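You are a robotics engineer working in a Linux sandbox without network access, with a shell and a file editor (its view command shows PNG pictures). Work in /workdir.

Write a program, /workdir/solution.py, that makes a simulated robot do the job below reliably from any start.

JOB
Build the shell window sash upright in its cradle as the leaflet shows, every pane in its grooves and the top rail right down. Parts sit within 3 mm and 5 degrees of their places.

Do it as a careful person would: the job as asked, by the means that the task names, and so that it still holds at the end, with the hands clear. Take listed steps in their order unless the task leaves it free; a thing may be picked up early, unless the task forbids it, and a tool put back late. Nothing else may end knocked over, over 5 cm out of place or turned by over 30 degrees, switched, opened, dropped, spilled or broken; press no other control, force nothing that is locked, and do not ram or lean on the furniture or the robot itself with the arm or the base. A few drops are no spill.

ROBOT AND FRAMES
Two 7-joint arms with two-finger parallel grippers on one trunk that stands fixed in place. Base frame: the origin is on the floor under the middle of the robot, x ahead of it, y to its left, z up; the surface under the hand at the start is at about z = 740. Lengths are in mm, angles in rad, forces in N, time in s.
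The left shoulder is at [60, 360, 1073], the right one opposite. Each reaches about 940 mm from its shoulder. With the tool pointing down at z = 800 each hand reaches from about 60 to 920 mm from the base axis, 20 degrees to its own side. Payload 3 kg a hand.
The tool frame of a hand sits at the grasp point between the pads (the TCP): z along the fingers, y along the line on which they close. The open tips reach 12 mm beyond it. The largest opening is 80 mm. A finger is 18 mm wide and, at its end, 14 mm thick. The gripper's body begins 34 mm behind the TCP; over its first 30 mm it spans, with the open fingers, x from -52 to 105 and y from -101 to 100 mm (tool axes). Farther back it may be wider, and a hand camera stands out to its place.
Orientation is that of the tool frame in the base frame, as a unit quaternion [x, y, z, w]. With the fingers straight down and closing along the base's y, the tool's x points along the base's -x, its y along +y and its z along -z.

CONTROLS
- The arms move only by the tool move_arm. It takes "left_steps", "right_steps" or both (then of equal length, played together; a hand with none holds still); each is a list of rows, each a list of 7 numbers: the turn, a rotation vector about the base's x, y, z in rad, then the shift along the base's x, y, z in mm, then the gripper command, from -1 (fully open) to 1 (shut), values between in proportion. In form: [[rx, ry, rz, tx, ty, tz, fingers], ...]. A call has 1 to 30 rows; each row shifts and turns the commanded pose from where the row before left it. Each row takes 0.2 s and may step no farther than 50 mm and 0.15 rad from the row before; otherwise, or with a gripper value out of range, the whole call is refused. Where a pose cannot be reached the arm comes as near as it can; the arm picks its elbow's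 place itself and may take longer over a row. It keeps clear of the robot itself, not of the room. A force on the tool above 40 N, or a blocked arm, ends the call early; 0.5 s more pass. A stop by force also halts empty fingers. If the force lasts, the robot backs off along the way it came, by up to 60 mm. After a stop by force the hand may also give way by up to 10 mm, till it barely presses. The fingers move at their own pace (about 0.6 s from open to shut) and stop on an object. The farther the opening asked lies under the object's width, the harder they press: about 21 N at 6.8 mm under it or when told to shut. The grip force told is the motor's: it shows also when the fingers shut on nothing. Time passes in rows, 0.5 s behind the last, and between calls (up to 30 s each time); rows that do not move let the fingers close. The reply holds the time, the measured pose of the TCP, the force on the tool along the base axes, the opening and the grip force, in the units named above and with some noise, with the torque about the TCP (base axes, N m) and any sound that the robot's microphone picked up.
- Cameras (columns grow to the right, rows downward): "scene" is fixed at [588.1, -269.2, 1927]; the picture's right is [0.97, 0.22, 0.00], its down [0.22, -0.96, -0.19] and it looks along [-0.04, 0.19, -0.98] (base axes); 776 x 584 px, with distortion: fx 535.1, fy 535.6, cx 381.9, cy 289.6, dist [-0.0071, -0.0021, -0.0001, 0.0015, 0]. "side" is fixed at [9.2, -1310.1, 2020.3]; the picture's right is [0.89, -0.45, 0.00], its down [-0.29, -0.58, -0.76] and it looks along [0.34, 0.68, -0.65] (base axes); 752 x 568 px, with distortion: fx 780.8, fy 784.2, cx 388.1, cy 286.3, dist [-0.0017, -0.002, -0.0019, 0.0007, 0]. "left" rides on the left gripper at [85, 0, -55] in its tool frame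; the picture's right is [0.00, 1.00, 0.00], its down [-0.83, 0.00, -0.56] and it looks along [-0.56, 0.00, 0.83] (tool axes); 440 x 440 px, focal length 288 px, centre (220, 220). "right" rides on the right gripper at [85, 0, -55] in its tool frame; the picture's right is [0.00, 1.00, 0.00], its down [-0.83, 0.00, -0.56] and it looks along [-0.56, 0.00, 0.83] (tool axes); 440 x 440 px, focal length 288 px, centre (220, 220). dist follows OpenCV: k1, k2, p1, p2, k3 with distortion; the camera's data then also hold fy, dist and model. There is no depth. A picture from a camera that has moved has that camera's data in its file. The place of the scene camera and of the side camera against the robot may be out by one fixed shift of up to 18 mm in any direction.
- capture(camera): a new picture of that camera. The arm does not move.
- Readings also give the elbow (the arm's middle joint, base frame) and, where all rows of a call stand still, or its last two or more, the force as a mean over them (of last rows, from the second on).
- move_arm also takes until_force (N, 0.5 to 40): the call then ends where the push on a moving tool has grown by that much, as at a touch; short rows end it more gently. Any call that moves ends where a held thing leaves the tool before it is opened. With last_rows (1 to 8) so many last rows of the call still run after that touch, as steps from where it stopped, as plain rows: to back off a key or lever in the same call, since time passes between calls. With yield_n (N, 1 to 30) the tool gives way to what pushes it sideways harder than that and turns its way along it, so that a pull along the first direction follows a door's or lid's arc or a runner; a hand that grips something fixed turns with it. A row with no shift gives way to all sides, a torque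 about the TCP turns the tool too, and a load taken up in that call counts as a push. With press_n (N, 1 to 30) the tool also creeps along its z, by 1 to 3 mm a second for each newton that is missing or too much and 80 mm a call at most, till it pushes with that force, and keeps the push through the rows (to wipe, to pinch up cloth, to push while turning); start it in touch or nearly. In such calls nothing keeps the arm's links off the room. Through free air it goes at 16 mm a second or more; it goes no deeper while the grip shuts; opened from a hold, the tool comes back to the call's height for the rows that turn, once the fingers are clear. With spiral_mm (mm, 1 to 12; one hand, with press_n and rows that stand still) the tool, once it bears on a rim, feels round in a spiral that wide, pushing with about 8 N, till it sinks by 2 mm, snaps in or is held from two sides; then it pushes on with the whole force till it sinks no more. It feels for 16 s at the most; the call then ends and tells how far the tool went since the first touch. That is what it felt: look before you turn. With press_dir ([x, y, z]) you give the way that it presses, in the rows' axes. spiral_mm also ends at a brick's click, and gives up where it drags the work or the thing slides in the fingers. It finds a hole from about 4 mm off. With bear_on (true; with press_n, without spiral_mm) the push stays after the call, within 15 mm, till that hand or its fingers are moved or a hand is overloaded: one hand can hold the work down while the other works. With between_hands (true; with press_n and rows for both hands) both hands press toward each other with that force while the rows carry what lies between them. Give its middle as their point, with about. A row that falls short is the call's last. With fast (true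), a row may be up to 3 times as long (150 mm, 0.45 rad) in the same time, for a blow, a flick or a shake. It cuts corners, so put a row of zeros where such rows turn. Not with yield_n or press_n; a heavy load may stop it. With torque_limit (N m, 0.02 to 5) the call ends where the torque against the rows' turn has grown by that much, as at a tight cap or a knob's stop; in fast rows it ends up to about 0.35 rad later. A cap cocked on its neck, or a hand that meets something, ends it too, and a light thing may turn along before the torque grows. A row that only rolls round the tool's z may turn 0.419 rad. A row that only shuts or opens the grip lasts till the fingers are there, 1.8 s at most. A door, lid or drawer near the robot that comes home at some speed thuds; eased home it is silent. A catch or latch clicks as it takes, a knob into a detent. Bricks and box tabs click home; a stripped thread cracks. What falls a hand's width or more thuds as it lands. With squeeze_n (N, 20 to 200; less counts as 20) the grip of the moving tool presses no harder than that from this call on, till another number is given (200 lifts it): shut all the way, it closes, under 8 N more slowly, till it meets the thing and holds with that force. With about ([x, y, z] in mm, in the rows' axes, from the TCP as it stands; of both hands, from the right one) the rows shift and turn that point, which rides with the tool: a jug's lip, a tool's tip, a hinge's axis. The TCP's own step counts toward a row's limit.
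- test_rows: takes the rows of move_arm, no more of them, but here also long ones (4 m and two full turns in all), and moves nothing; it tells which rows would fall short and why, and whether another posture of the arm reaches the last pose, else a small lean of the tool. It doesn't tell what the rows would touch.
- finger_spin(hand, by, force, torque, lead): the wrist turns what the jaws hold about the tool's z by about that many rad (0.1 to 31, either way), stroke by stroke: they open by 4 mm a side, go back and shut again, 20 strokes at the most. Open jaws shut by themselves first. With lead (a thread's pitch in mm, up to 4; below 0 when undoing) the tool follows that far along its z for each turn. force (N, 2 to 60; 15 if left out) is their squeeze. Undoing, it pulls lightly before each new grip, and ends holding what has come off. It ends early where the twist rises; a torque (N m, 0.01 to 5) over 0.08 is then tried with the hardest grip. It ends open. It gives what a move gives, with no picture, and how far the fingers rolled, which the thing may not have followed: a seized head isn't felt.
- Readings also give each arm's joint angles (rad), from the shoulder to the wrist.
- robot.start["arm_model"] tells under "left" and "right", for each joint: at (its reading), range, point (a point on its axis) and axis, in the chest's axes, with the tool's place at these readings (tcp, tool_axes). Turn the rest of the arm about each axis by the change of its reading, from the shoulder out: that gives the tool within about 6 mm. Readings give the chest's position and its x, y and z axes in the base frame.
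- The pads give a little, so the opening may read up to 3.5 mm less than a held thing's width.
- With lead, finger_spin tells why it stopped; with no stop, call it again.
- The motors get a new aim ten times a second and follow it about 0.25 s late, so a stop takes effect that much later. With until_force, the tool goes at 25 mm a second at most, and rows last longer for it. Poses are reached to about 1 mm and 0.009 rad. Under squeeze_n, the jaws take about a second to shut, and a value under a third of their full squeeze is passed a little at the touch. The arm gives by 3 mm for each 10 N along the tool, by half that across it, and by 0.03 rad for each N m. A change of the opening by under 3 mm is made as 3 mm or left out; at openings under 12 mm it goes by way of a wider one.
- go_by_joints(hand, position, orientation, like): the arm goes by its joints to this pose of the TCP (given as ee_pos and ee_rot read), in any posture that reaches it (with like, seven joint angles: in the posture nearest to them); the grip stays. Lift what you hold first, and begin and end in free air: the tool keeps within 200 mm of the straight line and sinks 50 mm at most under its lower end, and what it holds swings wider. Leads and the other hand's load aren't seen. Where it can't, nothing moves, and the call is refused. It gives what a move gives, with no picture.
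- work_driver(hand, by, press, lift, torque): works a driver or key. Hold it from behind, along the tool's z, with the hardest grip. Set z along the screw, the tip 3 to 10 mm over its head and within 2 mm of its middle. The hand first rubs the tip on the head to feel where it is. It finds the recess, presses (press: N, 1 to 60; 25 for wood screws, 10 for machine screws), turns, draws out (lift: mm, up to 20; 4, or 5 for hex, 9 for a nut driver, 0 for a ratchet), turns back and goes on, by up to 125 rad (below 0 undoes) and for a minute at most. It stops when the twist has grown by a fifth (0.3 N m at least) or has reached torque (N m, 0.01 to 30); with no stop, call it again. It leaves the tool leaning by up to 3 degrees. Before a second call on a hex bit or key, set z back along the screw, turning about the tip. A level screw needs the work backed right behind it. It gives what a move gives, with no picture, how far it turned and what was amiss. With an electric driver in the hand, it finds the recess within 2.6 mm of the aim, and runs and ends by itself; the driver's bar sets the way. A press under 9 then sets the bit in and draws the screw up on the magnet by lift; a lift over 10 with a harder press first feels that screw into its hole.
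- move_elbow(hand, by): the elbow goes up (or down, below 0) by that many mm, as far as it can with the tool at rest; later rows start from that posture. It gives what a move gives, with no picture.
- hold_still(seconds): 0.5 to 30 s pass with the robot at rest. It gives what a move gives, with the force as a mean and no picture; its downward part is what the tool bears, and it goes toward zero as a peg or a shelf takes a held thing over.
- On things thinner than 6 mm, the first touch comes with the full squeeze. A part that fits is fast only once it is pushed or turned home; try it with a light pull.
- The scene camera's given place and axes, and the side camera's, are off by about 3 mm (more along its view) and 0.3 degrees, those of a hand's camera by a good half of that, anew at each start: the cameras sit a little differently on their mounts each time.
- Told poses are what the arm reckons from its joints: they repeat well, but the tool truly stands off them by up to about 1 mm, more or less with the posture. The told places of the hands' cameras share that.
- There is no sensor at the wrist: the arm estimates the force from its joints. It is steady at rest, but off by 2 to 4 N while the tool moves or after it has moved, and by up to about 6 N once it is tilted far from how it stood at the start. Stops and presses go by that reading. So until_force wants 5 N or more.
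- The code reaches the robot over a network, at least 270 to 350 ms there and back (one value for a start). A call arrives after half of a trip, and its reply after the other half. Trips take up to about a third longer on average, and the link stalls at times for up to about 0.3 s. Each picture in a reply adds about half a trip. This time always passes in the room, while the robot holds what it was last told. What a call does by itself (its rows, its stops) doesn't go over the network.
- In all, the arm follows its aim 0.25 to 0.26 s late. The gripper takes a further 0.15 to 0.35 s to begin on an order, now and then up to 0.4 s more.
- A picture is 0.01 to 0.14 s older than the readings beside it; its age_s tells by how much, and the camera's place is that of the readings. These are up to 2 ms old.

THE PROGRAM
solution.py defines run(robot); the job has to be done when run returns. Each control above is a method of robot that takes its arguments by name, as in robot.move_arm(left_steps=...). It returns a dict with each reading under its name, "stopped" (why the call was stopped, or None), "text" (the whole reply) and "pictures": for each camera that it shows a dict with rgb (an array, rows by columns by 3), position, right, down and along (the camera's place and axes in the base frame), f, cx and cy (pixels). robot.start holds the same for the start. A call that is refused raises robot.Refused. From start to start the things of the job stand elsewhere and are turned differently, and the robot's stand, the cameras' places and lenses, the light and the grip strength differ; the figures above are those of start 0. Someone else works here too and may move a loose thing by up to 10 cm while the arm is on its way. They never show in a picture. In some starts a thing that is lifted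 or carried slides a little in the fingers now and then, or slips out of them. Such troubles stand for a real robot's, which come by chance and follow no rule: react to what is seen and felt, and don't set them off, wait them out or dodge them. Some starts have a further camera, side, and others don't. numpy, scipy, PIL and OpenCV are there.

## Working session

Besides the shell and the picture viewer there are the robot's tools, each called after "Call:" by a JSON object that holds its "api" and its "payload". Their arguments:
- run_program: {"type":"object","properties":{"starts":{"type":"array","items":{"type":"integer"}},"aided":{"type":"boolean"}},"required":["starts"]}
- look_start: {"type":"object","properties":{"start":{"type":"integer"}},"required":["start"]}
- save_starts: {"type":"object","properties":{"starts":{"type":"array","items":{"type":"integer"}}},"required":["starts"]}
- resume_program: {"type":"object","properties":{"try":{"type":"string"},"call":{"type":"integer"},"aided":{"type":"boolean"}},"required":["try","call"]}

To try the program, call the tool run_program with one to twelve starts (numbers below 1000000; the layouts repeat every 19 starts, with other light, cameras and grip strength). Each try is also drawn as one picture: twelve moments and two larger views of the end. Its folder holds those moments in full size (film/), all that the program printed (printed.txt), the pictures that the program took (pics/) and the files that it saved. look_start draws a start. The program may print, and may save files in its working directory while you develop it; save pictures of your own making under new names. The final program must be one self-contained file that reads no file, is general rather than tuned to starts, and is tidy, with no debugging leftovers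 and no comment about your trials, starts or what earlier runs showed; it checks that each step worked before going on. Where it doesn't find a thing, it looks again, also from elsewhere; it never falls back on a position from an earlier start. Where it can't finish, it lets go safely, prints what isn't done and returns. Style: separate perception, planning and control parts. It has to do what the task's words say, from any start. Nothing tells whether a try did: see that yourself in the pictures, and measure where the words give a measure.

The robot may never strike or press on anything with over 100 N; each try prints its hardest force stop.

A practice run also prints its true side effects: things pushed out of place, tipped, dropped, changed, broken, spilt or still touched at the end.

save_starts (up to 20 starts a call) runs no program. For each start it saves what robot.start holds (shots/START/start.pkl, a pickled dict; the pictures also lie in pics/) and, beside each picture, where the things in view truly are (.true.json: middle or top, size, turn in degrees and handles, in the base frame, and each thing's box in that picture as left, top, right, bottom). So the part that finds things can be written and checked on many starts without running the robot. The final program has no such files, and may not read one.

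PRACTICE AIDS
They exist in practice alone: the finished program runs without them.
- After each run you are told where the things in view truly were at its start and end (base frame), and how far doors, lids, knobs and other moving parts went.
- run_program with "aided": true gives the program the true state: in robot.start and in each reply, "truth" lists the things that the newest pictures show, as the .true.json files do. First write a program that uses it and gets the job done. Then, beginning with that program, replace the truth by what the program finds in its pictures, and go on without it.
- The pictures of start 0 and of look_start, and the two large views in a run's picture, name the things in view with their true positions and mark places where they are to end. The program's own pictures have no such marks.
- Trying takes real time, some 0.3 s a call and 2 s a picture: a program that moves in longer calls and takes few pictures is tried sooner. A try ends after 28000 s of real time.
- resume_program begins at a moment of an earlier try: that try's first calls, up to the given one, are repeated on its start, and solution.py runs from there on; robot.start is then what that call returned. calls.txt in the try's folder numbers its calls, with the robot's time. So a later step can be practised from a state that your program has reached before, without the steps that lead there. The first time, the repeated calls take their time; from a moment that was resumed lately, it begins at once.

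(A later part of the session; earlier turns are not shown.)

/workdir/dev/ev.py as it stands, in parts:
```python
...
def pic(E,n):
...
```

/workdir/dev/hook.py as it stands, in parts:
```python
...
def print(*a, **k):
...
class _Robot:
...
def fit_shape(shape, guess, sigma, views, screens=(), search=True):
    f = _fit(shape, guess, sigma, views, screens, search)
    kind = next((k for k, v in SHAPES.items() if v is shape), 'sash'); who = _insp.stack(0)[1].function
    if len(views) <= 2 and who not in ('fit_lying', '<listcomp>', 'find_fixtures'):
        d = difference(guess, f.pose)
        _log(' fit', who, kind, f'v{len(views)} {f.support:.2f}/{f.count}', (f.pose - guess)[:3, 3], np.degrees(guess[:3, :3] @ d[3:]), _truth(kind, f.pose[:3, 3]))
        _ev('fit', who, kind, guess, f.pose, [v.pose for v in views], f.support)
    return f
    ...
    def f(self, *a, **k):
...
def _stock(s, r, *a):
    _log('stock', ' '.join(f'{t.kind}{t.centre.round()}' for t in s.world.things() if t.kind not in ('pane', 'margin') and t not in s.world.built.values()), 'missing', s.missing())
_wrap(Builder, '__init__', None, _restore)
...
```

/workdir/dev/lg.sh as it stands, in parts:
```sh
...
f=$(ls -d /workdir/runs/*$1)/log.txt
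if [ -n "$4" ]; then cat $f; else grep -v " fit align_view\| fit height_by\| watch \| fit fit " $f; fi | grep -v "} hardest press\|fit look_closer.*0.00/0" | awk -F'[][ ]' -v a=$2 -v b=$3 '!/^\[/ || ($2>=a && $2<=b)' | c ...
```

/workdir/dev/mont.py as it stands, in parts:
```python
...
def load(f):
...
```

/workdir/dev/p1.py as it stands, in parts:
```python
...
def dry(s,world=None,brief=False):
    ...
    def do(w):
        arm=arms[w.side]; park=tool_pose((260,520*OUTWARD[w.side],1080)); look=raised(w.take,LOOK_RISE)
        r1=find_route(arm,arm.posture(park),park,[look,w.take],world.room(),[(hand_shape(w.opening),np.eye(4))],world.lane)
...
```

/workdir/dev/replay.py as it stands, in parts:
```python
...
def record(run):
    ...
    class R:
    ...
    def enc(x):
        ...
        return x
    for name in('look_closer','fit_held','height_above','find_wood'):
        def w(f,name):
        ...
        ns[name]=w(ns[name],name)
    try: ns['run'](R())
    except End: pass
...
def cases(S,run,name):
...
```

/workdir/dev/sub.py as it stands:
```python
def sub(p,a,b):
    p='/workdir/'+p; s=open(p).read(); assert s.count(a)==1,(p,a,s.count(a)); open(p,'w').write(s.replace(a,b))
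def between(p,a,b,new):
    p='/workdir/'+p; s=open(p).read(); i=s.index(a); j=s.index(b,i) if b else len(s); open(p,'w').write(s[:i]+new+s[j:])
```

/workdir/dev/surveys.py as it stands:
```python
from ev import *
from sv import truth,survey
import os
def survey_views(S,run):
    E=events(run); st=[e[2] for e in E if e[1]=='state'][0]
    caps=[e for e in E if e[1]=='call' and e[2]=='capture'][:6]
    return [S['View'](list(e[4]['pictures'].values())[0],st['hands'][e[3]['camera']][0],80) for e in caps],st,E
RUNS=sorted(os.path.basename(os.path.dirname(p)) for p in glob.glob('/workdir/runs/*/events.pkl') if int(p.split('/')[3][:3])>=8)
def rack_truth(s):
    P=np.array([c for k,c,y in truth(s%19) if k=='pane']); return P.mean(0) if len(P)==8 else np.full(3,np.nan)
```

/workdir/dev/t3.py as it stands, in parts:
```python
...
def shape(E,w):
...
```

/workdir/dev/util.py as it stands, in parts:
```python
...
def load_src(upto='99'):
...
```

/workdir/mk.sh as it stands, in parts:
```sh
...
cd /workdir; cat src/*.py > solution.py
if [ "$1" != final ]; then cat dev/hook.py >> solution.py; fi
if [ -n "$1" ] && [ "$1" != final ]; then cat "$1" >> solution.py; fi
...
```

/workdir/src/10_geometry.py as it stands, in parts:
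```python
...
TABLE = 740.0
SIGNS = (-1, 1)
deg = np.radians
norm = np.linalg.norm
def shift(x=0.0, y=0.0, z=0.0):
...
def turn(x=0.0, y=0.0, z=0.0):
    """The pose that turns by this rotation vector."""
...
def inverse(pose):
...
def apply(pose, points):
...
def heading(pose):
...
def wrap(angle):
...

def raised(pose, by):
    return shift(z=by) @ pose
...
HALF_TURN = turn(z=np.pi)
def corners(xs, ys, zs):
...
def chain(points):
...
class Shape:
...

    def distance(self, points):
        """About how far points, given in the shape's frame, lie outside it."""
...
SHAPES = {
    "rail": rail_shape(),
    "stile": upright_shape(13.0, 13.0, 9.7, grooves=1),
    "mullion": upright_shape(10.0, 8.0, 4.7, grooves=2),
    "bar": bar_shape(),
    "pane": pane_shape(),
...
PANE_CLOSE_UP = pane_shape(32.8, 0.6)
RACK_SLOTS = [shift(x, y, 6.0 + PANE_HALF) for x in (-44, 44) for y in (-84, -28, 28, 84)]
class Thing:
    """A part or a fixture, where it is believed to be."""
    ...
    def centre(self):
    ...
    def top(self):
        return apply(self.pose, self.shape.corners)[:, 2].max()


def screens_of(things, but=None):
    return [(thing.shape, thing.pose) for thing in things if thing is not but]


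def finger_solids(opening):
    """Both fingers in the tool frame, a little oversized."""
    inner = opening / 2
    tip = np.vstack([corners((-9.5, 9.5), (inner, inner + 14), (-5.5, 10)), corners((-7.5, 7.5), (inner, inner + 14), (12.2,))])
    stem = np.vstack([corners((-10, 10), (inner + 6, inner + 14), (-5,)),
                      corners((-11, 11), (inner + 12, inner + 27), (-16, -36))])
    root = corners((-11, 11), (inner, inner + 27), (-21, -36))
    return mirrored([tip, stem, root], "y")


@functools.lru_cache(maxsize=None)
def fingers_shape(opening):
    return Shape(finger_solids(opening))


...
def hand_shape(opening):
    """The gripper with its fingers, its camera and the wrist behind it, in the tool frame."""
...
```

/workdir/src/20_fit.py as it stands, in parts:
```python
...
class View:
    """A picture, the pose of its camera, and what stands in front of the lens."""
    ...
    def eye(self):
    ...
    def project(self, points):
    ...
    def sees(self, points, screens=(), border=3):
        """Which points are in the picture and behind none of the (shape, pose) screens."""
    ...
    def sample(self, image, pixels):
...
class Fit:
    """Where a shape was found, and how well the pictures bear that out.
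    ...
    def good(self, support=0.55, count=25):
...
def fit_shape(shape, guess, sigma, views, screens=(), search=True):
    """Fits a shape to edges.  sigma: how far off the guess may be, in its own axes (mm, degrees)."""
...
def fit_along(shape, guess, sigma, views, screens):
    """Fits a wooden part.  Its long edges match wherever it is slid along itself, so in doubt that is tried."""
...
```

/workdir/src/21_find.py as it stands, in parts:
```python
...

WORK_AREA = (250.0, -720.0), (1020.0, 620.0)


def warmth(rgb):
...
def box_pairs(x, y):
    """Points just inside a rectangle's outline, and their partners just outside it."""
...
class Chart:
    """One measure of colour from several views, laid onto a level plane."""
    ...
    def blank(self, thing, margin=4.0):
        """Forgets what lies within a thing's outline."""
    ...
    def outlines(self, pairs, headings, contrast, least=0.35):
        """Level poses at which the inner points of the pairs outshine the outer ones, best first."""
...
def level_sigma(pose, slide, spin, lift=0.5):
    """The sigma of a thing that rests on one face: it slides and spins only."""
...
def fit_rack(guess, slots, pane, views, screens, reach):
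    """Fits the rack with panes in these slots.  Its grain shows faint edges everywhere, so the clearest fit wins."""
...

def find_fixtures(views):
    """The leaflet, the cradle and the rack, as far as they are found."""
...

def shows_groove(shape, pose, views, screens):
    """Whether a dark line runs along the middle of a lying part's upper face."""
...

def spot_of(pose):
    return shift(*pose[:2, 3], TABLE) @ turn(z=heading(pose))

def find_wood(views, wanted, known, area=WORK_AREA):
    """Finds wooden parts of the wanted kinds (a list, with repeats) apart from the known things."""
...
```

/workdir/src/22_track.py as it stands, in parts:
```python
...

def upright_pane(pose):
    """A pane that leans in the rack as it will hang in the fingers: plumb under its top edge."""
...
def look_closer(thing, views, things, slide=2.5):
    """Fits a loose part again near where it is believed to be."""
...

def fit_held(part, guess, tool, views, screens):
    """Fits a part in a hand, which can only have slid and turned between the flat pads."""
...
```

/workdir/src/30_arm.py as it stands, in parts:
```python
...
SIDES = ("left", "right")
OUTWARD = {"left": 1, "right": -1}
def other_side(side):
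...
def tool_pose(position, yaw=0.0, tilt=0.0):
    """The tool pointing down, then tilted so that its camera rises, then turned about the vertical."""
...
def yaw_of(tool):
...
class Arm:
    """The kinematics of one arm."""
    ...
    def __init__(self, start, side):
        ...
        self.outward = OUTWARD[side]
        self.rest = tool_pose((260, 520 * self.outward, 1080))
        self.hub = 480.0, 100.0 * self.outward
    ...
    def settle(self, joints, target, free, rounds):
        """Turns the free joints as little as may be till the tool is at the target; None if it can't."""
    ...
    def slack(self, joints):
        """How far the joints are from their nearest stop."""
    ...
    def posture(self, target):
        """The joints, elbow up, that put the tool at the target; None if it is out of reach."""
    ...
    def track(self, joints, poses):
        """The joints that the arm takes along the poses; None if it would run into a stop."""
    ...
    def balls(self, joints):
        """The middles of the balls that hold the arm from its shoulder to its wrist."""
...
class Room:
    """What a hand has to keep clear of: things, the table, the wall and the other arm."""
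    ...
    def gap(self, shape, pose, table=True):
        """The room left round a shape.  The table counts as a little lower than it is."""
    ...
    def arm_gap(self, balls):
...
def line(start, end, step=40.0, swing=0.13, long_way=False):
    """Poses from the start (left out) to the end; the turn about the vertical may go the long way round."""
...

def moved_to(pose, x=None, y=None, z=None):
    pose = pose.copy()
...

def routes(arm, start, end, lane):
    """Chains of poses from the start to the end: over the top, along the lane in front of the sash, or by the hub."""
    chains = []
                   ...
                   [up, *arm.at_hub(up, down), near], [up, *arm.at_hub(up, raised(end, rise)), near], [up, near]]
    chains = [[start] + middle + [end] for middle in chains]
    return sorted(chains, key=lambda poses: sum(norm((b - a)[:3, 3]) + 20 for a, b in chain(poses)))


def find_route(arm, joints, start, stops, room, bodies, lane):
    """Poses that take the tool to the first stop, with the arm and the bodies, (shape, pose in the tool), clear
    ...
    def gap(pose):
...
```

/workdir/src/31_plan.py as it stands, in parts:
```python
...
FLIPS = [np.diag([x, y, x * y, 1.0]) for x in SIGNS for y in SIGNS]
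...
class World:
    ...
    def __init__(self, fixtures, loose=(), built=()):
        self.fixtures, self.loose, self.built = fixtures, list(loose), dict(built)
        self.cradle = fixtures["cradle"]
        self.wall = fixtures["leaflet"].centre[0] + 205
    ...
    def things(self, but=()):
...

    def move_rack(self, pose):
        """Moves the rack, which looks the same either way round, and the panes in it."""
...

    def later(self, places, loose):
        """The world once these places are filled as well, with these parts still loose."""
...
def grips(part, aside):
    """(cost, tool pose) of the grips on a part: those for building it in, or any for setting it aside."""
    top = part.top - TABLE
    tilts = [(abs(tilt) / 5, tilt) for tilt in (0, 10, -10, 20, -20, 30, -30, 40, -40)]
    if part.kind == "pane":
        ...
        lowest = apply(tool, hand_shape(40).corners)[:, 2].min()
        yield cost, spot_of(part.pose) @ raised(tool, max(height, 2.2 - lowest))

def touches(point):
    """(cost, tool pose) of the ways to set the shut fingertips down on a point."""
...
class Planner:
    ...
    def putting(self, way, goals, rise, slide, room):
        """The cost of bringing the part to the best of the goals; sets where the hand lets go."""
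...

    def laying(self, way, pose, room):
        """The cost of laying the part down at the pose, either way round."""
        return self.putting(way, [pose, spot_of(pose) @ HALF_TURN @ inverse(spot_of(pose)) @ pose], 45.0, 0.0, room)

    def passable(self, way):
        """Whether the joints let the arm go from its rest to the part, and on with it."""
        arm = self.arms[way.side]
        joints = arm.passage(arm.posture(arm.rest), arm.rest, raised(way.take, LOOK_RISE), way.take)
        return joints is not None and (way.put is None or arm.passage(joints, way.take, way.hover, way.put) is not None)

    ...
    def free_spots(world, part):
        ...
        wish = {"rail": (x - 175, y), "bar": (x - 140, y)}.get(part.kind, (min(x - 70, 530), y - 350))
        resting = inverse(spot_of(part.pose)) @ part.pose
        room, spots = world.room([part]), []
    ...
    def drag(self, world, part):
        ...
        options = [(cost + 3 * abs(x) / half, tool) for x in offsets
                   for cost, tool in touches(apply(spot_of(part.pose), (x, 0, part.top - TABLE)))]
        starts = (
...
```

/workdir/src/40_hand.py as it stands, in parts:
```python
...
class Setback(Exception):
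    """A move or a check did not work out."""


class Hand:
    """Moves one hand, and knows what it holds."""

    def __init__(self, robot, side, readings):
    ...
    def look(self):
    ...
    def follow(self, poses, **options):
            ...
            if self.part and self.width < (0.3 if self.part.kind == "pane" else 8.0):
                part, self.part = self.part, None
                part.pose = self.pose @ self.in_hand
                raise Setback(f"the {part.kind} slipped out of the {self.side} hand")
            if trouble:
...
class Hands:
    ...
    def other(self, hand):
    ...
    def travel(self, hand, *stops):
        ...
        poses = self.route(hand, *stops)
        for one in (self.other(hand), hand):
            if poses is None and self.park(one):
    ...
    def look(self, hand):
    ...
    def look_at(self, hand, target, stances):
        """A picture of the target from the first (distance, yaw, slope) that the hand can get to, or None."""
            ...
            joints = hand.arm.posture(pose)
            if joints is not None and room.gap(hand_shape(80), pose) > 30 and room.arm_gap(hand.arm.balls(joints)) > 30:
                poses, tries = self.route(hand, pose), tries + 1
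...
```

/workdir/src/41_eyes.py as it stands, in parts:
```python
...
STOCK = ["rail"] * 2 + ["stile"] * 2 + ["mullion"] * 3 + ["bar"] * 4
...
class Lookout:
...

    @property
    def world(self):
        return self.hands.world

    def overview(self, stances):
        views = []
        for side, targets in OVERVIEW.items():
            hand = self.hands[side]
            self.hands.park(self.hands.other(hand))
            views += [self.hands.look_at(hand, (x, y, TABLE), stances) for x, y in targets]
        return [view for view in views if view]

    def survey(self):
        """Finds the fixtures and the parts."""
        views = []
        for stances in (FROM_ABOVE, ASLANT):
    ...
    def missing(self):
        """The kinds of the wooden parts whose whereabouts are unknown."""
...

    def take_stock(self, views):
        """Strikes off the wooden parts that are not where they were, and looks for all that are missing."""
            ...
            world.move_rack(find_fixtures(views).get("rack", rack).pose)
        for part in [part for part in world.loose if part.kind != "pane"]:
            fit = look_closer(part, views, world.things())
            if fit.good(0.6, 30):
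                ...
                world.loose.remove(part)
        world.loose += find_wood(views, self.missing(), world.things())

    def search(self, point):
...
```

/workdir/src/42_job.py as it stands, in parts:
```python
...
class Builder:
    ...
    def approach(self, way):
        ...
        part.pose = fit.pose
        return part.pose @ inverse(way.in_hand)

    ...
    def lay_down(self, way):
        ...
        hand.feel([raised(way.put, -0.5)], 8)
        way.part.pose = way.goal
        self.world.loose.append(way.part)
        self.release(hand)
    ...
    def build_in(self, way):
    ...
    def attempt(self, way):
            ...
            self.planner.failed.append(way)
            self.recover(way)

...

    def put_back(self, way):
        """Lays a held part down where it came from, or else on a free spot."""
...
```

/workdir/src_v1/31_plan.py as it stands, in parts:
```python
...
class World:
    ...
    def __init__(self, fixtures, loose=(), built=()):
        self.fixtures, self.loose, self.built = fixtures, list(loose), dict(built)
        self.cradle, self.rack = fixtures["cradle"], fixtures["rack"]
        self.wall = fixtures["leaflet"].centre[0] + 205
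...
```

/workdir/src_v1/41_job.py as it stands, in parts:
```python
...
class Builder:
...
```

View /workdir/v/a.png

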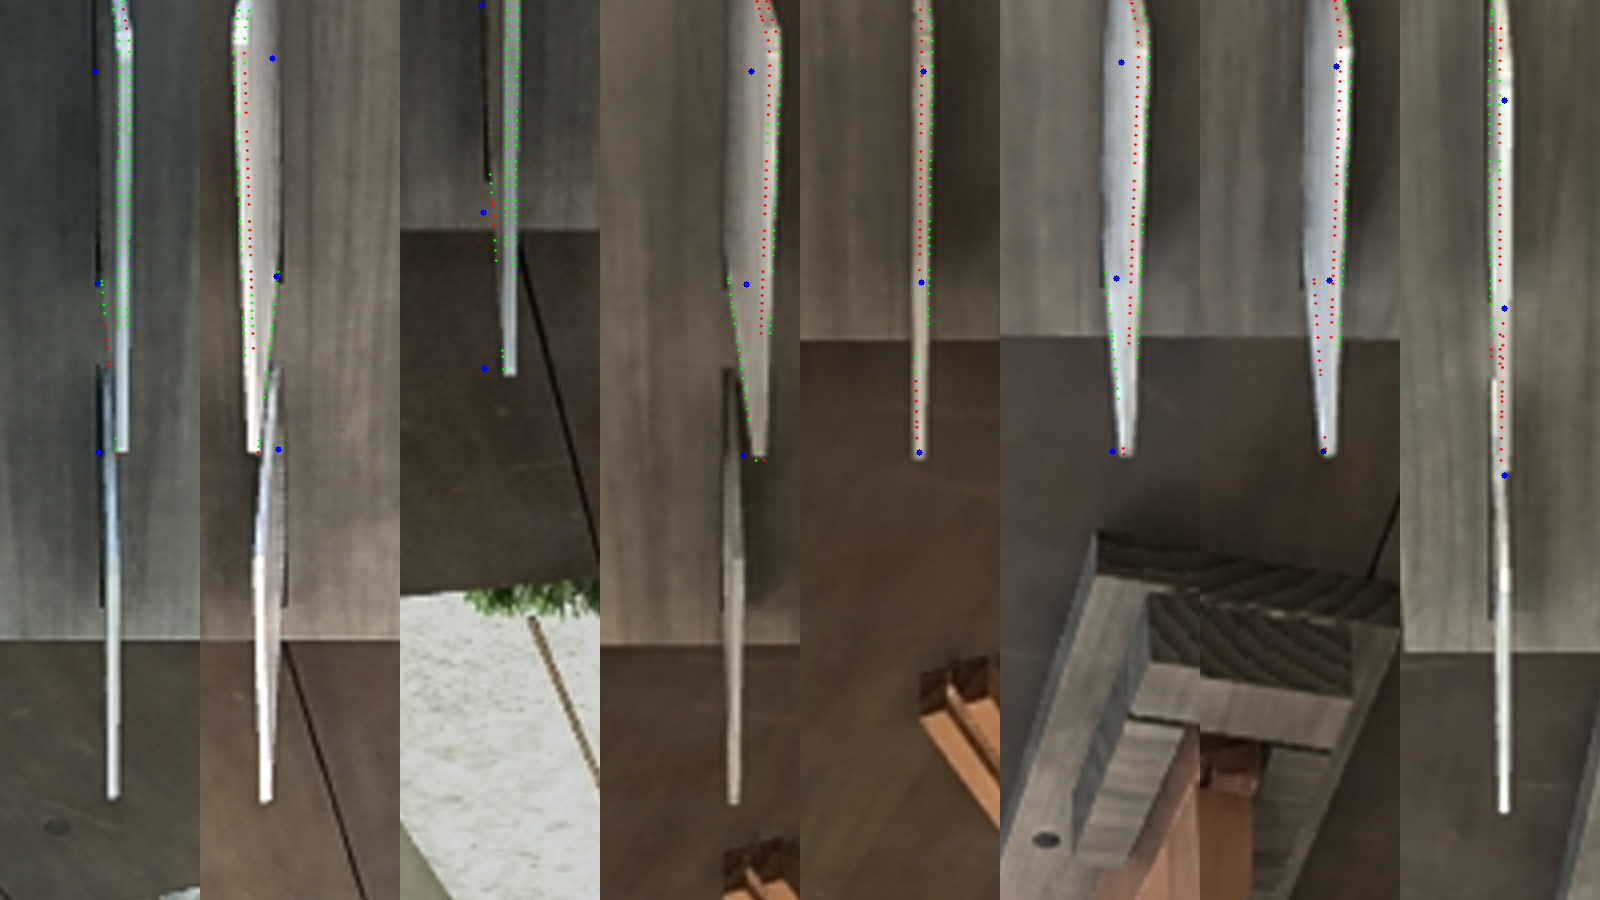

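```bash
cd /workdir/dev && cat > e.py <<'EOF'
from sub import *
between('src/21_find.py','def find_fixtures','def shows_groove','''def find_rack(views, slots, known, like=0.0):
    """The best fit of the rack, which looks the same either way round, with a heading near the given one."""
    chart = Chart(views, paleness, WORK_AREA, TABLE + 13)
    for thing in known:
        chart.blank(thing)
    guesses = chart.outlines(box_pairs(90, 106), like + deg(np.arange(-90, 90, 3)), 0.4)[:3]
    fits = [fit_rack(guess, slots, SHAPES["pane"], views, screens_of(known), 21) for guess in guesses]
    return max(fits, key=lambda fit: fit.clarity * (fit.count > 100), default=Fit(None))


def find_fixtures(views):
    """The leaflet, the cradle and the full rack, as far as they are found."""
    chart = Chart(views, paleness, WORK_AREA, TABLE + 13)
    edge = np.linspace(-195, 195, 10)
    leaflet = np.array([[(9, y) for y in edge] + [(x, s * 198) for x in (8, 16, 24) for s in SIGNS],
                        [(-10, y) for y in edge] + [(x, s * 232) for x in (8, 16, 24) for s in SIGNS]])
    found = {}
    for kind, pairs, headings, contrast in (("leaflet", leaflet, np.arange(-20, 21, 2), 1.5),
                                            ("cradle", box_pairs(198, 42), np.arange(60, 121, 2), 0.4)):
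        screens = screens_of(found.values())
        guesses = chart.outlines(pairs, deg(headings), contrast)[:3]
        fits = [fit_shape(SHAPES[kind], guess, level_sigma(guess, 5, 1.5), views, screens) for guess in guesses]
        fit = max(fits, key=lambda one: one.support, default=None)
        if fit and fit.good(0.35):
            found[kind] = Thing(kind, spot_of(fit.pose))
            chart.blank(found[kind])
    fit = find_rack(views, RACK_SLOTS, list(found.values()))
    if fit.clarity > CLEAR_RACK:
        found["rack"] = Thing("rack", spot_of(fit.pose))
    return found


''')
sub('src/21_find.py','WORK_AREA = (250.0, -720.0), (1020.0, 620.0)\n','WORK_AREA = (250.0, -720.0), (1020.0, 620.0)\nCLEAR_RACK = 0.38\n')
between('src/22_track.py','def upright_pane','def fit_held','''def look_closer(part, views, things, slide=2.5):
    """Fits a lying part again near where it is believed to be."""
    spin = np.degrees(0.4 * slide / part.shape.high[0]) + 1
    return fit_along(part.shape, part.pose, level_sigma(part.pose, slide, spin), views, screens_of(things, part))


''')
between('src/31_plan.py','    def move_rack','    def later','''    @property
    def panes(self):
        return [part for part in self.loose if part.kind == "pane"]

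    @property
    def slots(self):
        """The places in the rack that hold a pane."""
        return [inverse(self.rack.pose) @ pane.pose for pane in self.panes]

    def move_rack(self, pose):
        step = spot_of(pose) @ inverse(self.rack.pose)
        for thing in [self.rack] + self.panes:
            thing.pose = step @ thing.pose

''')
sub('src/31_plan.py','self.cradle = fixtures["cradle"]','self.cradle, self.rack = fixtures["cradle"], fixtures["rack"]')
between('src/41_eyes.py','    def take_stock','        for part in [part for part in world.loose','''    def find_again(self, hand, part):
        """Looks at a loose part from the hand that is over it.  Tells whether it is there."""
        world, views = self.world, [self.hands.look(hand)]
        if part.kind == "pane":
            fit = fit_rack(world.rack.pose, world.slots, PANE_CLOSE_UP, views, (), 7)
            if fit.clarity > CLEAR_RACK:
                world.move_rack(fit.pose)
            return fit.clarity > CLEAR_RACK
        fit = look_closer(part, views, world.things())
        if fit.good(0.6):
            part.pose = fit.pose
        else:
            world.loose.remove(part)
        return fit.good(0.6)

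    def check_rack(self, views):
        """Looks for the rack if the views show that it is not where it was."""
        world = self.world
        others = world.things([world.rack] + world.panes)
        fit = fit_rack(world.rack.pose, world.slots, SHAPES["pane"], views, screens_of(others), 0)
        if fit.count > 100 and fit.clarity < CLEAR_RACK + 0.1:
            fit = max(fit, find_rack(views, world.slots, others, heading(world.rack.pose)), key=lambda one: one.clarity)
        if fit.count > 100 and fit.clarity > CLEAR_RACK:
            world.move_rack(fit.pose)

    def take_stock(self, views):
        """Strikes off the wooden parts that are not where they were, and looks for all that are missing."""
        world = self.world
        if world.panes:
            self.check_rack(views)
''')
between('src/42_job.py','        fit = look_closer(part','        return part.pose @ inverse','''        if not self.lookout.find_again(hand, part):
            raise Setback(f"a {part.kind} was not where it had been")
''')
EOF
python e.py; cat > x2.py <<'EOF'
from surveys import *
S=load_src(); globals().update(S); np.set_printoptions(precision=0,suppress=True,linewidth=200)
for run in RUNS[int(sys.argv[1])::2]:
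    V,st,E=survey_views(S,run); T=rack_truth(int(run.split('start')[1])); fx=find_fixtures(V); rack=fx['rack'].pose
    o=[(rack[:3,3]-T)[:2],(fx['cradle'].pose-st['fixtures']['cradle'])[:2,3]]
    for e in [e for e in E if e[1]=='fit' and e[3]=='pane' and e[2]=='look_closer'][:1]:
        v=View(pic(E,e[0]),st['hands']['left'][0],26)
        o.append(' '.join(f'{fit_rack(rack@shift(*d),RACK_SLOTS,PANE_CLOSE_UP,[v],[],7).clarity:.2f}' for d in((0,0),(0,25),(0,-25),(20,0),(30,30),(0,56))))
    for k,e in enumerate(E):
        if e[1]=='call' and 'left the tool' in e[4]['text']:
            side=[a for a in e[3] if 'steps' in a][0][:-6]; p=[x for x in E[:k] if x[1]=='call'][-1]
            o.append(f"\n   SLIP {e[0]} {side} moved {np.array(e[4][side+'_ee_pos'])-p[4][side+'_ee_pos']} rows {np.array(e[3][side+'_steps'])[:8,3:6].tolist()}")
    print(run[4:],*o)
EOF
export OMP_NUM_THREADS=1; python x2.py 0 > /tmp/a.txt & python x2.py 1; wait; cat /tmp/a.txt; cd ..; grep -h -B4 "PRINT no clear" runs/010*/log.txt | grep "==\|PRINT\|fingers" | cut -c1-130
```

```text
start20 [3. 1.] [0. 0.] 0.64 0.40 0.31 0.29 0.26 0.44
start26 [ 3. -1.] [0. 0.] 0.71 0.35 0.37 0.31 0.12 0.48
start38 [2. 1.] [0. 0.] 0.66 0.35 0.33 0.22 0.14 0.45 
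   SLIP 268 left moved [ -1.  -0. 108.] rows [[0.0, 0.0, 35.7], [0.0, 0.0, 35.7], [0.0, 0.0, 35.7], [0.0, 0.0, 35.7], [0.0, 0.0, 35.7], [0.0, 0.0, 35.7], [0.0, 0.0, -0.0], [0.5, -37.8, 1.2]]
start40 [3. 2.] [0. 0.] 0.65 0.33 0.27 0.32 0.20 0.40
start44 [0. 2.] [0. 0.] 0.73 0.34 0.36 0.33 0.09 0.51
start47 [1. 1.] [0. 0.] 0.78 0.26 0.32 0.41 0.18 0.48
start4 [0. 0.] [0. 0.] 0.62 0.35 0.30 0.31 0.28 0.44 
   SLIP 131 right moved [-32.  68. 261.] rows [[0.0, 0.0, 36.7], [0.0, 0.0, 36.6], [0.0, 0.0, 36.7], [0.0, 0.0, 36.7], [0.0, 0.0, 36.6], [0.0, 0.0, 36.7], [0.0, 0.0, -0.0], [-3.9, 8.4, 5.1]]
start24 [ 2. -2.] [0. 0.] 0.55 0.28 0.34 0.28 0.07 0.39
start33 [2. 0.] [0. 0.] 
   SLIP 21 right moved [-106.   33.   66.] rows [[0.0, 0.0, 32.7], [0.0, 0.0, 32.8], [0.0, 0.0, -0.0], [-35.1, 11.2, -0.0], [-35.0, 11.2, -0.0], [-35.1, 11.2, -0.0], [-0.0, 0.0, -0.0]] 
   SLIP 430 right moved [ -0.   0. -26.] rows [[0.0, 0.0, -4.6], [0.0, 0.0, -4.5], [0.0, 0.0, -4.6], [0.0, 0.0, -4.5], [0.0, 0.1, -4.6], [0.0, -0.0, -4.5], [0.0, -0.0, -4.6], [0.0, -0.0, -4.5]]
start39 [ 3. -1.] [-0. -1.] 0.63 0.28 0.25 0.34 0.19 0.39
start41 [2. 2.] [0. 0.] 0.65 0.37 0.32 0.30 0.28 0.46
start46 [ 2. -0.] [0. 0.] 0.67 0.29 0.32 0.29 0.09 0.43
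start48 [ 2. -0.] [0. 0.] 0.59 0.31 0.25 0.27 0.17 0.50
[285 t762] == upper pane 2 left from [448.2 285.8 779. ] tilt 10 cost 3.6 lift 4.0 open 26 cpu 58 wall 985
[286 t770] PRINT no clear route for the left hand
[340 t908] == top rail left from [337.1 -36.1 754.3] tilt 10 cost 2.0 lift 0.0 open 52 cpu 66 wall 1096
[341 t916] PRINT no clear route for the left hand
[29 t80] == aside rail to [337.5  14.8 753.7] right from [656.2  88.2 753.7] tilt 0 cost 9.3 lift 0.0 open 52 cpu 29 wall 135
[34 t90]  fingers 25.5 44.8
[35 t98] PRINT no clear route for the right hand
[202 t548] == short bar 1 left from [425.3 -56.5 747. ] tilt 0 cost 13.7 lift 54.0 open 46 cpu 54 wall 762
[204 t556] PRINT no clear route for the left hand
[174 t466] == lower pane 2 right from [393.1 312.5 779. ] tilt 0 cost 17.6 lift 70.0 open 26 cpu 38 wall 529
[176 t476] PRINT no clear route for the right hand
[285 t763] == aside bar to [ 339.3 -135.5  747. ] right from [724.5 -73.4 747. ] tilt 20 cost 9.0 lift 0.0 open 46 cpu 65 wall 920
[287 t780] PRINT no clear route for the right hand
[96 t280] == mullion 1 right from [ 745.9 -414.6  748.2] tilt 45 cost 5.3 lift 0.0 open 34 cpu 41 wall 351
[98 t291] PRINT no clear route for the right hand
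[98 t291] == mullion 1 right from [ 686.1 -410.   748.2] tilt 45 cost 5.8 lift 0.0 open 34 cpu 62 wall 379
[98 t291] PRINT no clear route for the right hand
```

```bash
cd /workdir/dev && cat > e.py <<'EOF'
from sub import *
sub('dev/replay.py',"    try: ns['run'](R())","""    tr=ns['Hands'].travel
    def travel(s,h,*stops):
        try: return tr(s,h,*stops)
        except ns['Setback'] as e:
            o=s.other(h)
            if 'route' in str(e): out.append((N[0],'route',enc([h.side,h.joints,h.aim,list(stops),s.world.things(),s.world.wall,s.world.lane,o.pose,o.joints,h.bodies(),h.parked,o.parked]),None))
            raise
    ns['Hands'].travel=travel
    try: ns['run'](R())""")
EOF
python e.py; export OMP_NUM_THREADS=1; python replay.py 010_start38 010_start40 010_start46 & python replay.py 010_start41 010_start48; wait
cat > x3.py <<'EOF'
from replay import *
S=load_src(); globals().update(S); np.set_printoptions(precision=0,suppress=True,linewidth=200)
import collections,time
for run in sys.argv[1:]:
    st=pickle.load(open(f'/workdir/shots/{int(run.split("start")[1])%19}/start.pkl','rb')); arms={h:Arm(st,h) for h in SIDES}
    for n,A,r in cases(S,run,'route'):
        side,q,aim,stops,things,wall,lane,op,oq,bodies,pk,opk=A; arm=arms[side]
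        room=Room(things,wall,op,arms[other_side(side)].balls(oq)); gap=lambda p:min(room.gap(s,p@x) for s,x in bodies)
        onward=[p for a,b in chain(stops) for p in line(a,b)]; res=collections.Counter(); best=-99
        for lw in(0,1):
            for pts in routes(arm,aim,stops[0],lane):
                P=[p for a,b in chain(pts) if norm(a-b)>.01 for p in line(a,b,long_way=lw)]; t=arm.track(q,P+onward)
                if t is None: res['track']+=1; continue
                g=min(map(gap,P)); a=min(room.arm_gap(arm.balls(x)) for x in t); res['gap' if g<9 else 'ok',]+=1; best=max(best,min(a,g+5))
        t=time.time(); r=find_route(arm,q,aim,stops,room,bodies,lane)
        print(run[4:],n,side,pk,opk,stops[0][:3,3],'yaw',round(np.degrees(yaw_of(stops[0]))),'q',[np.degrees(arm.posture(s)) for s in stops][-1],f'endgap {gap(stops[0]):.0f} arm {[round(room.arm_gap(arm.balls(arm.posture(s)))) for s in stops]}',dict(res),f'best {best:.0f}','NOW',r and len(r),f'{time.time()-t:.0f}s')
EOF
python x3.py 010_start38 010_start40 010_start46 010_start41 010_start48
```

```text
010_start41 85 377 377
010_start48 236 284 284
010_start38 72 348 348
010_start40 73 360 360
010_start46 93 397 397
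start38 286 left True False [448. 286. 881.] yaw -73 q [ 11.  11.   0. 152. -23.  23. -40.] endgap 30 arm [-50, -22] {('ok',): 7, ('gap',): 59, 'track': 66} best -48 NOW None 2s
start40 341 left True False [337. -36. 832.] yaw -90 q [ 55.  29.   0. 132. -12.  28. -23.] endgap -47 arm [-30, -2] {'track': 72, ('gap',): 60} best -42 NOW None 0s
start46 176 right True False [393. 313. 881.] yaw 78 q [ 64.  56.   0.  72.   0.  52. -15.] endgap 40 arm [-59, -57] {'track': 103, ('gap',): 29} best -55 NOW None 2s
start46 287 right True True [725. -73. 831.] yaw 19 q [23. 78.  0. 36.  1. 86.  4.] endgap 40 arm [219, 28] {'track': 132} best -99 NOW None 3s
start41 35 right True False [338.  15. 816.] yaw 90 q [ 53.  24.   0. 142.   0.  14. -37.] endgap -24 arm [-43, -42] {'track': 87, ('gap',): 45} best -21 NOW None 0s
start41 204 left True False [425. -56. 829.] yaw -118 q [ 49.  34.   0. 124.  -0.  22. -69.] endgap -30 arm [-51, -39] {'track': 70, ('gap',): 62} best -51 NOW None 0s
start48 98 right False True [ 743. -478.  831.] yaw -92 q [-20.  62.   0.  72.  46.  70.  47.] endgap 40 arm [175, 103] {'track': 132} best -99 NOW None 2s
start48 98 right False True [ 689. -473.  831.] yaw -87 q [-20.  54.   0.  86.  44.  69.  40.] endgap 40 arm [181, 109] {'track': 132} best -99 NOW None 2s
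```

```bash
cd /workdir/dev && cat > x4.py <<'EOF'
from replay import *
S=load_src(); globals().update(S); np.set_printoptions(precision=0,suppress=True,linewidth=200)
import collections,time
for run in sys.argv[1:]:
    st=pickle.load(open(f'/workdir/shots/{int(run.split("start")[1])%19}/start.pkl','rb')); arms={h:Arm(st,h) for h in SIDES}
    for n,A,r in cases(S,run,'route'):
        side,q,aim,stops,things,wall,lane,op,oq,bodies,pk,opk=A
        if pk and opk: continue
        if pk: side,q,aim,op,oq=other_side(side),oq,op,aim,q; bodies=[(hand_shape(40),np.eye(4))]
        arm=arms[side]; room=Room(things,wall,op,arms[other_side(side)].balls(oq)); gap=lambda p:min(room.gap(s,p@x) for s,x in bodies)
        res=collections.Counter()
        for lw in(0,1):
            for pts in routes(arm,aim,arm.rest,lane):
                P=[p for a,b in chain(pts) if norm(a-b)>.01 for p in line(a,b,long_way=lw)]; t=arm.track(q,P)
                if t is None:
                    k=max(k for k in range(len(P)) if arm.track(q,P[:k]) is not None); x=(arm.track(q,P[:k]) or [q])[-1]; y=arm.settle(x,P[k],slice(None),5)
                    res[lw,'none' if y is None else 'jump' if arm.slack(y)>0 else int(np.argmin(np.minimum(y-arm.low,arm.high-y)))+1]+=1; continue
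                g=min(map(gap,P)); a=min(room.arm_gap(arm.balls(x)) for x in t); res['gap' if g<9 else 'arm' if a<5 else 'ok']+=1
        print(run[4:],n,side,aim[:3,3],'yaw',round(np.degrees(yaw_of(aim))),'tilt',round(np.degrees(np.arccos(min(1,-aim[2,2])))),'q',np.degrees(q),'up',arm.posture(aim) is not None and np.degrees(arm.posture(aim)),f'gap {gap(aim):.0f} {gap(arm.rest):.0f}',dict(res))
print(np.degrees(arm.posture(arm.rest)))
EOF
python x4.py 010_start38 010_start40 010_start46 010_start41 010_start48
```

```text
start38 286 right [ 384.  114. 1055.] yaw 0 tilt 36 q [-33. -63.  85. 127.  47.  45.  30.] up [ 62.  -0.   0. 127. -47.  45.  94.] gap 40 40 {(0, 4): 4, 'ok': 124, (1, 4): 4}
start40 341 right [ 382. -115. 1054.] yaw 0 tilt 36 q [-10. -58.  62. 162.  46.  32.  12.] up [ 41. -34.   0. 162. -46.  32.  77.] gap 40 40 {(0, 4): 6, 'ok': 120, (1, 4): 6}
start46 176 left [ 385.   14. 1018.] yaw 0 tilt 36 q [-24. -67.  81. 148.  63.  40.  13.] up [ 51. -15.   0. 149. -55.  34.  95.] gap 40 40 {(0, 4): 5, 'ok': 122, (1, 4): 5}
start41 35 left [319.  87. 933.] yaw -8 tilt 36 q [ -9. -47.  89. 167.  74.  12.   4.] up False gap 40 40 {(0, 4): 66, (1, 4): 66}
start41 204 right [ 382.  -65. 1018.] yaw 0 tilt 36 q [-19. -61.  77. 156.  59.  34.  11.] up [ 46. -22.   0. 156. -55.  31.  91.] gap 40 40 {(0, 4): 6, 'ok': 120, (1, 4): 6}
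start48 98 right [ 449. -331.  955.] yaw 22 tilt 36 q [  38.  -20.  -23.  162.   97.   -3. -106.] up [  15.  -19.    0.  163.   96.    4. -101.] gap 40 40 {(0, 'none'): 1, (0, 4): 65, (1, 4): 66}
start48 98 right [ 449. -331.  955.] yaw 22 tilt 36 q [  38.  -20.  -23.  162.   97.   -3. -106.] up [  15.  -19.    0.  163.   96.    4. -101.] gap 40 40 {(0, 'none'): 1, (0, 4): 65, (1, 4): 66}
[-39. -58.   0. 164.  -0.  74. -39.]
```

```bash
cd /workdir/dev && cat > e.py <<'EOF'
from sub import *
# ---- routes
sub('src/30_arm.py','tool_pose((260, 520 * self.outward, 1080))','tool_pose((300, 560 * self.outward, 1080))')
sub('dev/p1.py','park=tool_pose((260,520*OUTWARD[w.side],1080))','park=arm.rest')
sub('src/30_arm.py','''    """Chains of poses from the start to the end: over the top, along the lane in front of the sash, or by the hub."""''',
'''    """Chains of poses from the start to the end: over the top, along the lane in front of the sash, by the hub,
    and last by way of any point in the air."""''')
sub('src/30_arm.py','''    chains = [[start] + middle + [end] for middle in chains]
    return sorted(chains, key=lambda poses: sum(norm((b - a)[:3, 3]) + 20 for a, b in chain(poses)))
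''','''    chains.sort(key=lambda middle: sum(norm((b - a)[:3, 3]) + 20 for a, b in chain([start, *middle, end])))
    for point in np.random.default_rng(0).uniform((330, -150, 980), (650, 450, 1250), (15, 3)) * (1, arm.outward, 1):
        chains += [[raised(start, rise), moved_to(like, *point), raised(end, rise)] for like in (start, end) for rise in (0, 60)]
    return [[start, *middle, end] for middle in chains]
''')
sub('src/40_hand.py','for one in (self.other(hand), hand):','for one in (self.other(hand), hand, self.other(hand)):')
sub('src/40_hand.py','''            if joints is not None and room.gap(hand_shape(80), pose) > 30''','''            if hand.arm.slack(joints) > 0.1 and room.gap(hand_shape(80), pose) > 30''')
sub('src/40_hand.py','''    """A move or a check did not work out."""
''','''    """A move or a check did not work out."""


class Slip(Setback):
    """A part left the hand."""
''')
sub('src/40_hand.py','''                part, self.part = self.part, None
                part.pose = self.pose @ self.in_hand
                raise Setback(f"the {part.kind} slipped out of the {self.side} hand")''','''                kind, self.part = self.part.kind, None
                raise Slip(f"the {kind} slipped out of the {self.side} hand")''')
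between('src/42_job.py','            self.recover(way)','    def put_back','''            self.recover(way, setback)

    def recover(self, way, setback):
        hand, part = self.hands[way.side], way.part
        point = part.centre
        for attempt in range(4):
            if isinstance(setback, Slip):
                point = (point + hand.pose[:3, 3]) / 2
                self.world.loose += [part] * (part.kind == "pane")
            try:
                if hand.part and part.kind == "pane" and attempt < 2:
                    return self.build_in(way)
                if hand.part:
                    self.put_back(way)
                return self.lookout.search(point)
            except Setback as another:
                setback = another
                print(setback)
        raise Setback(f"the {part.kind} could not be dealt with")

''')

# ---- geometry of lying parts
sub('src/10_geometry.py','def raised(pose, by):','''def roll_of(pose):
    return np.arctan2(pose[2, 1], pose[2, 2])


def spot_of(pose):
    """The level pose on the table under a pose."""
    return shift(*pose[:2, 3], TABLE) @ turn(z=heading(pose))


def moved_to(pose, x=None, y=None, z=None):
    pose = pose.copy()
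    pose[:3, 3] = [old if new is None else new for old, new in zip(pose[:3, 3], (x, y, z))]
    return pose


def raised(pose, by):''')
between('src/30_arm.py','def moved_to','def routes','')
between('src/21_find.py','def spot_of','def find_wood','')
sub('src/10_geometry.py','''    def distance(self, points):''','''    def laid(self, floor, roll):
        """The shape's pose when it is rolled about its x and set on a floor frame."""
        return floor @ shift(z=-apply(turn(x=roll), self.corners)[:, 2].min()) @ turn(x=roll)

    def distance(self, points):''')
sub('src/10_geometry.py','''        return apply(self.pose, self.shape.corners)[:, 2].max()
''','''        return apply(self.pose, self.shape.corners)[:, 2].max()

    @property
    def floor(self):
        """The frame that a lying part rests on: under its middle, x along it, y level."""
        frame = moved_to(spot_of(self.pose) @ turn(y=-np.arcsin(self.pose[2, 0])), *self.centre)
        return frame @ shift(z=apply(inverse(frame) @ self.pose, self.shape.corners)[:, 2].min())

    @property
    def flat(self):
        """The nearest pose in which the part lies flat on the table."""
        return self.shape.laid(spot_of(self.pose), np.round(roll_of(self.pose) / deg(90)) * deg(90))

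    @property
    def lies_flat(self):
        return np.abs(apply(self.pose, self.shape.corners) - apply(self.flat, self.shape.corners)).max() < 2.5

    @property
    def on_its_side(self):
        return abs(self.flat[2, 2]) < 0.5
''')

# ---- finding
between('src/21_find.py','def shows_groove',None,'''def groove_dip(shape, pose, views, screens):
    """How bright a part is along the middle of its z face, against the rest of that face; None if no view shows it."""
    along, dips = np.linspace(-1, 1, 30) * 0.85 * min(shape.high[0], 65), []
    points = apply(pose, corners(along, np.linspace(-6, 6, 13), shape.high[2:]))
    for view in views:
        seen, pixels = view.sees(points, [(shape, pose)] + screens).reshape(30, 13).all(1), view.project(points).reshape(30, 13, 2)
        if seen.sum() > 8 and norm(pixels[15, 0] - pixels[15, -1]) > 5:
            profile = np.median(view.sample(view.smooth[..., 0], pixels)[seen], axis=0)
            dips.append(profile[3:-3].min() / min(profile[:4].max(), profile[-4:].max()))
    return min(dips, default=None)


def refit(part, views, screens, slide):
    """Fits a lying part near its pose, as level if it lies flat on the table and else as lying anyhow."""
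    spin = np.degrees(0.4 * slide / part.shape.high[0]) + 1
    sigma = level_sigma(part.pose, slide, spin) if part.lies_flat else (slide, slide, slide, 8, spin + 1, spin + 1)
    return fit_along(part.shape, part.pose, sigma, views, screens)


def fit_lying(kind, floor, views, screens):
    """Fits a wooden part as lying on a floor frame, with a groove up or else any other face."""
    def rolled(roll):
        return refit(Thing(kind, SHAPES[kind].laid(floor, deg(roll))), views, screens, 4.0)

    fit = rolled(0)
    if (groove_dip(SHAPES[kind], fit.pose, views, screens) or 0) < GROOVE_DIP:
        return fit
    return max(rolled(180) if kind == "stile" else fit, rolled(90), key=lambda one: one.support)


def support_under(spot, half, things):
    """The floor frame on which a part over this spot would come to rest, given what lies there."""
    points = apply(inverse(spot), np.vstack([apply(thing.pose, thing.shape.skin) for thing in things]))
    along, up = np.vstack([points[(np.abs(points) < (*half, 75)).all(1), ::2], (-half[0], 0), (half[0], 0)]).T
    slopes = np.linspace(-1, 1, 101)
    heights = (up - np.outer(slopes, along)).max(1)
    return spot @ shift(z=heights.min()) @ turn(y=-np.arctan(slopes[heights.argmin()]))


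def overlaps(pose, other, half):
    along, across = np.abs((pose[:2, 3] - other[:2, 3]) @ turn(z=heading(other))[:2, :2])
    return along < 1.5 * half[0] and across < 14


def find_wood(views, wanted, known, level=17.0):
    """Finds wooden parts of the wanted kinds (a list, with repeats) whose tops are about that far above the table."""
    wanted, found, raised_up = list(wanted), [], level > 20
    chart = Chart(views, warmth, WORK_AREA, TABLE + level, screens_of(thing for thing in known if thing.top > TABLE + 60))
    for thing in known:
        if thing.top <= TABLE + 60 and not (raised_up and thing.kind in ("cradle", "rack")):
            chart.blank(thing, 0 if thing.kind in ("cradle", "rack") else 4)
    for kinds, half, step in ((("rail",), (176, 13), 2), (("stile", "mullion"), (93, 11), 4), (("bar",), (30, 10), 12)):
        if not set(kinds) & set(wanted):
            continue
        tried, fits = [], []
        for spot in chart.outlines(box_pairs(*half), deg(np.arange(0, 180, step)), 0.6):
            if len(tried) < sum(map(wanted.count, kinds)) + 2 and not any(overlaps(spot, other, half) for other in tried):
                tried.append(spot)
                floor = support_under(spot, half, known) if raised_up else spot
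                fits += [(kind, fit_lying(kind, floor, views, screens_of(known + found))) for kind in kinds if kind in wanted]
        for kind, fit in sorted(fits, key=lambda pair: -pair[1].support):
            if kind in wanted and fit.good(0.55, 20) and not any(overlaps(fit.pose, other.pose, half) for other in found):
                wanted.remove(kind)
                found.append(Thing(kind, fit.pose))
                chart.blank(found[-1])
    return found
''')
sub('src/21_find.py','CLEAR_RACK = 0.38\n','CLEAR_RACK = 0.38\nGROOVE_DIP = 0.9\n')
between('src/22_track.py','def look_closer','def fit_held','')
sub('src/41_eyes.py','''        fit = look_closer(part, views, world.things())
        if fit.good(0.6):''','''        fit = refit(part, views, screens_of(world.things(), part), 2.5)
        if fit.good(0.6):''')
sub('src/41_eyes.py','fit = look_closer(part, views, world.things())','fit = refit(part, views, screens_of(world.things(), part), 2.5)')
sub('src/41_eyes.py','''        world.loose += find_wood(views, self.missing(), world.things())
''','''        for level in (17, 32, 48):
            for part in find_wood(views, self.missing(), world.things(), level) if self.missing() else ():
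                world.loose.append(part)
                if part.kind == "stile" and part.on_its_side:
                    self.find_groove(part)

    def find_groove(self, stile):
        """Looks at a flank of a stile that lies on its side, to tell which way its groove faces."""
        yaws = np.degrees(sorted(wrap(heading(stile.pose) + deg([90, -90, 60, -60, 120, -120])), key=abs))
        for hand in sorted(self.hands, key=lambda one: -OUTWARD[one.side] * stile.centre[1]):
            view = self.hands.look_at(hand, stile.centre, itertools.product((260, 340), yaws, (45, 35)))
            screens = screens_of(self.world.things(), stile)
            pose = refit(stile, [view], screens, 2.0).pose if view else stile.pose
            for flank, other in itertools.permutations((pose, pose @ turn(x=np.pi))):
                dip = groove_dip(stile.shape, flank, [view] if view else [], screens)
                if dip is not None:
                    stile.pose = flank if dip < GROOVE_DIP else other
                    return
        self.world.loose.remove(stile)
''')

# ---- planning
sub('src/31_plan.py','''    top = part.top - TABLE
''','''    floor = part.floor
    top = apply(inverse(floor) @ part.pose, part.shape.corners)[:, 2].max()
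''')
sub('src/31_plan.py','yield cost, spot_of(part.pose) @ raised(tool','yield cost, floor @ raised(tool')
between('src/31_plan.py','    def laying(self','    def passable','''    def laying(self, way, pose, room):
        """The cost of laying the part down at the pose, either way round.  A bar that was on its side can't be
        turned all the way; it is set on its edge, and sinks flat."""
        if way.part.kind == "bar" and way.part.on_its_side:
            goals = [way.part.shape.laid(spot_of(pose), sign * deg(28)) @ flip for sign in SIGNS for flip in FLIPS]
            return self.putting(way, goals, 45.0, 8.0, room)
        return self.putting(way, [pose, spot_of(pose) @ HALF_TURN @ inverse(spot_of(pose)) @ pose], 45.0, 0.0, room)

''')
sub('src/31_plan.py','resting = inverse(spot_of(part.pose)) @ part.pose','resting = part.shape.laid(np.eye(4), 0 if part.kind == "bar" else roll_of(part.flat))')
sub('src/31_plan.py','touches(apply(spot_of(part.pose), (x, 0, part.top - TABLE)))','touches(2 * part.centre - apply(part.floor, (-x, 0, 0)))')
sub('src/42_job.py','''        way.part.pose = way.goal
''','''        way.part.pose = Thing(way.part.kind, way.goal).flat
''')
sub('dev/replay.py',"for name in('look_closer','fit_held','height_above','find_wood'):","for name in[n for n in('look_closer','refit','fit_held','height_above','find_wood') if n in ns]:")
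sub('dev/hook.py',"who = _insp.stack(0)[1].function","who = _insp.stack(0); who = next(x.function for x in who[1:] if x.function not in ('fit_along', 'refit', 'fit_rack', '<listcomp>', '<genexpr>', 'rolled', 'fit'))")
sub('dev/hook.py',"who not in ('fit_lying', '<listcomp>', 'find_fixtures')","who not in ('fit_lying', 'find_rack', 'find_fixtures', 'take_stock')")
sub('dev/hook.py',"f'v{len(views)} {f.support:.2f}/{f.count}'","f'v{len(views)} {f.support:.2f}/{f.crosswise:.2f}/{f.clarity:.2f}/{f.count}'")
sub('dev/hook.py',"f'{t.kind}{t.centre.round()}' for","f'{t.kind}{t.centre.round()}' + ('' if t.kind not in STOCK or t.lies_flat and t.pose[2, 2] > .9 else f'p{np.degrees(np.arcsin(t.pose[2, 0])):.0f}r{np.degrees(roll_of(t.pose)):.0f}') for")
sub('dev/hook.py',"if t.kind not in ('pane', 'margin') and","if t.kind not in ('pane', 'margin', 'leaflet', 'cradle') and")
sub('dev/lg.sh',"fit fit \"","fit fit_held \"")
EOF
python e.py; cat > x2.py <<'EOF'
from surveys import *
S=load_src(); globals().update(S); np.set_printoptions(precision=0,suppress=True,linewidth=200)
import time
for run in RUNS[int(sys.argv[1])::2]:
    V,st,E=survey_views(S,run); fx=[Thing(k,p) for k,p in st['fixtures'].items()]+[Thing(k,p) for k,p in st['loose'] if k=='pane']; t=time.time()
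    W=find_wood(V,STOCK,fx); t=time.time()-t
    X=[x for lv in(17,32,48) for x in find_wood(V,['rail','stile','mullion','bar'],fx+W,lv)]
    print(run,len(W),f'{t:.0f}s',[(w.kind,w.centre) for w in W if not w.lies_flat or w.pose[2,2]<.9 or not any(k==w.kind and norm((p-w.pose)[:3,3])<3 for k,p in st['loose'])],'false',[(x.kind,x.centre) for x in X])
EOF
export OMP_NUM_THREADS=1; python x2.py 0 > /tmp/a.txt & python x2.py 1; wait; cat /tmp/a.txt;  python x4.py 010_start41 010_start48 | cut -c1-30,170-
```

```text
009_start20 11 15s [] false [('mullion', array([824., -98., 761.])), ('bar', array([ 838., -288.,  760.])), ('mullion', array([ 783., -360.,  748.])), ('stile', array([ 833., -225.,  767.]))]
009_start26 11 11s [] false []
010_start38 11 14s [] false [('mullion', array([ 878., -366.,  751.])), ('mullion', array([ 765., -290.,  752.]))]
010_start40 10 14s [] false [('bar', array([376., 239., 747.]))]
010_start44 11 9s [] false []
010_start47 11 10s [] false [('bar', array([ 848., -218.,  762.]))]
008_start4 11 11s [] false [('stile', array([440., 610., 753.])), ('bar', array([495., 608., 750.])), ('rail', array([536.,  -2., 780.])), ('mullion', array([ 801., -347.,  749.]))]
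009_start24 11 9s [] false []
009_start33 11 22s [] false [('mullion', array([ 800., -342.,  749.])), ('bar', array([851., 269., 764.]))]
010_start39 9 21s [] false [('mullion', array([ 837., -101.,  748.])), ('stile', array([ 822., -102.,  771.])), ('bar', array([ 837., -288.,  761.])), ('rail', array([752.,  75., 776.])), ('stile', array([ 822., -103.,  771.]))]
010_start41 11 18s [] false [('mullion', array([ 843., -283.,  748.])), ('bar', array([815., 345., 751.])), ('stile', array([ 831., -275.,  768.]))]
010_start46 11 8s [] false [('mullion', array([ 850., -390.,  760.]))]
010_start48 11 9s [] false []
start41 35 left [319.  87. 93388, (1, 'none'): 2, (1, 'jump'): 4}
start41 204 right [ 382.  -65.jump'): 7, (1, 4): 8, (1, 'jump'): 7}
start48 98 right [ 449. -331. (0, 'none'): 4, (0, 'jump'): 18, 'ok': 1, (1, 4): 104, (1, 'none'): 1, (1, 'jump'): 20, (1, 7): 1}
start48 98 right [ 449. -331. (0, 'none'): 4, (0, 'jump'): 18, 'ok': 1, (1, 4): 104, (1, 'none'): 1, (1, 'jump'): 20, (1, 7): 1}
[-40. -44.   0. 157.  -0.  68.
```

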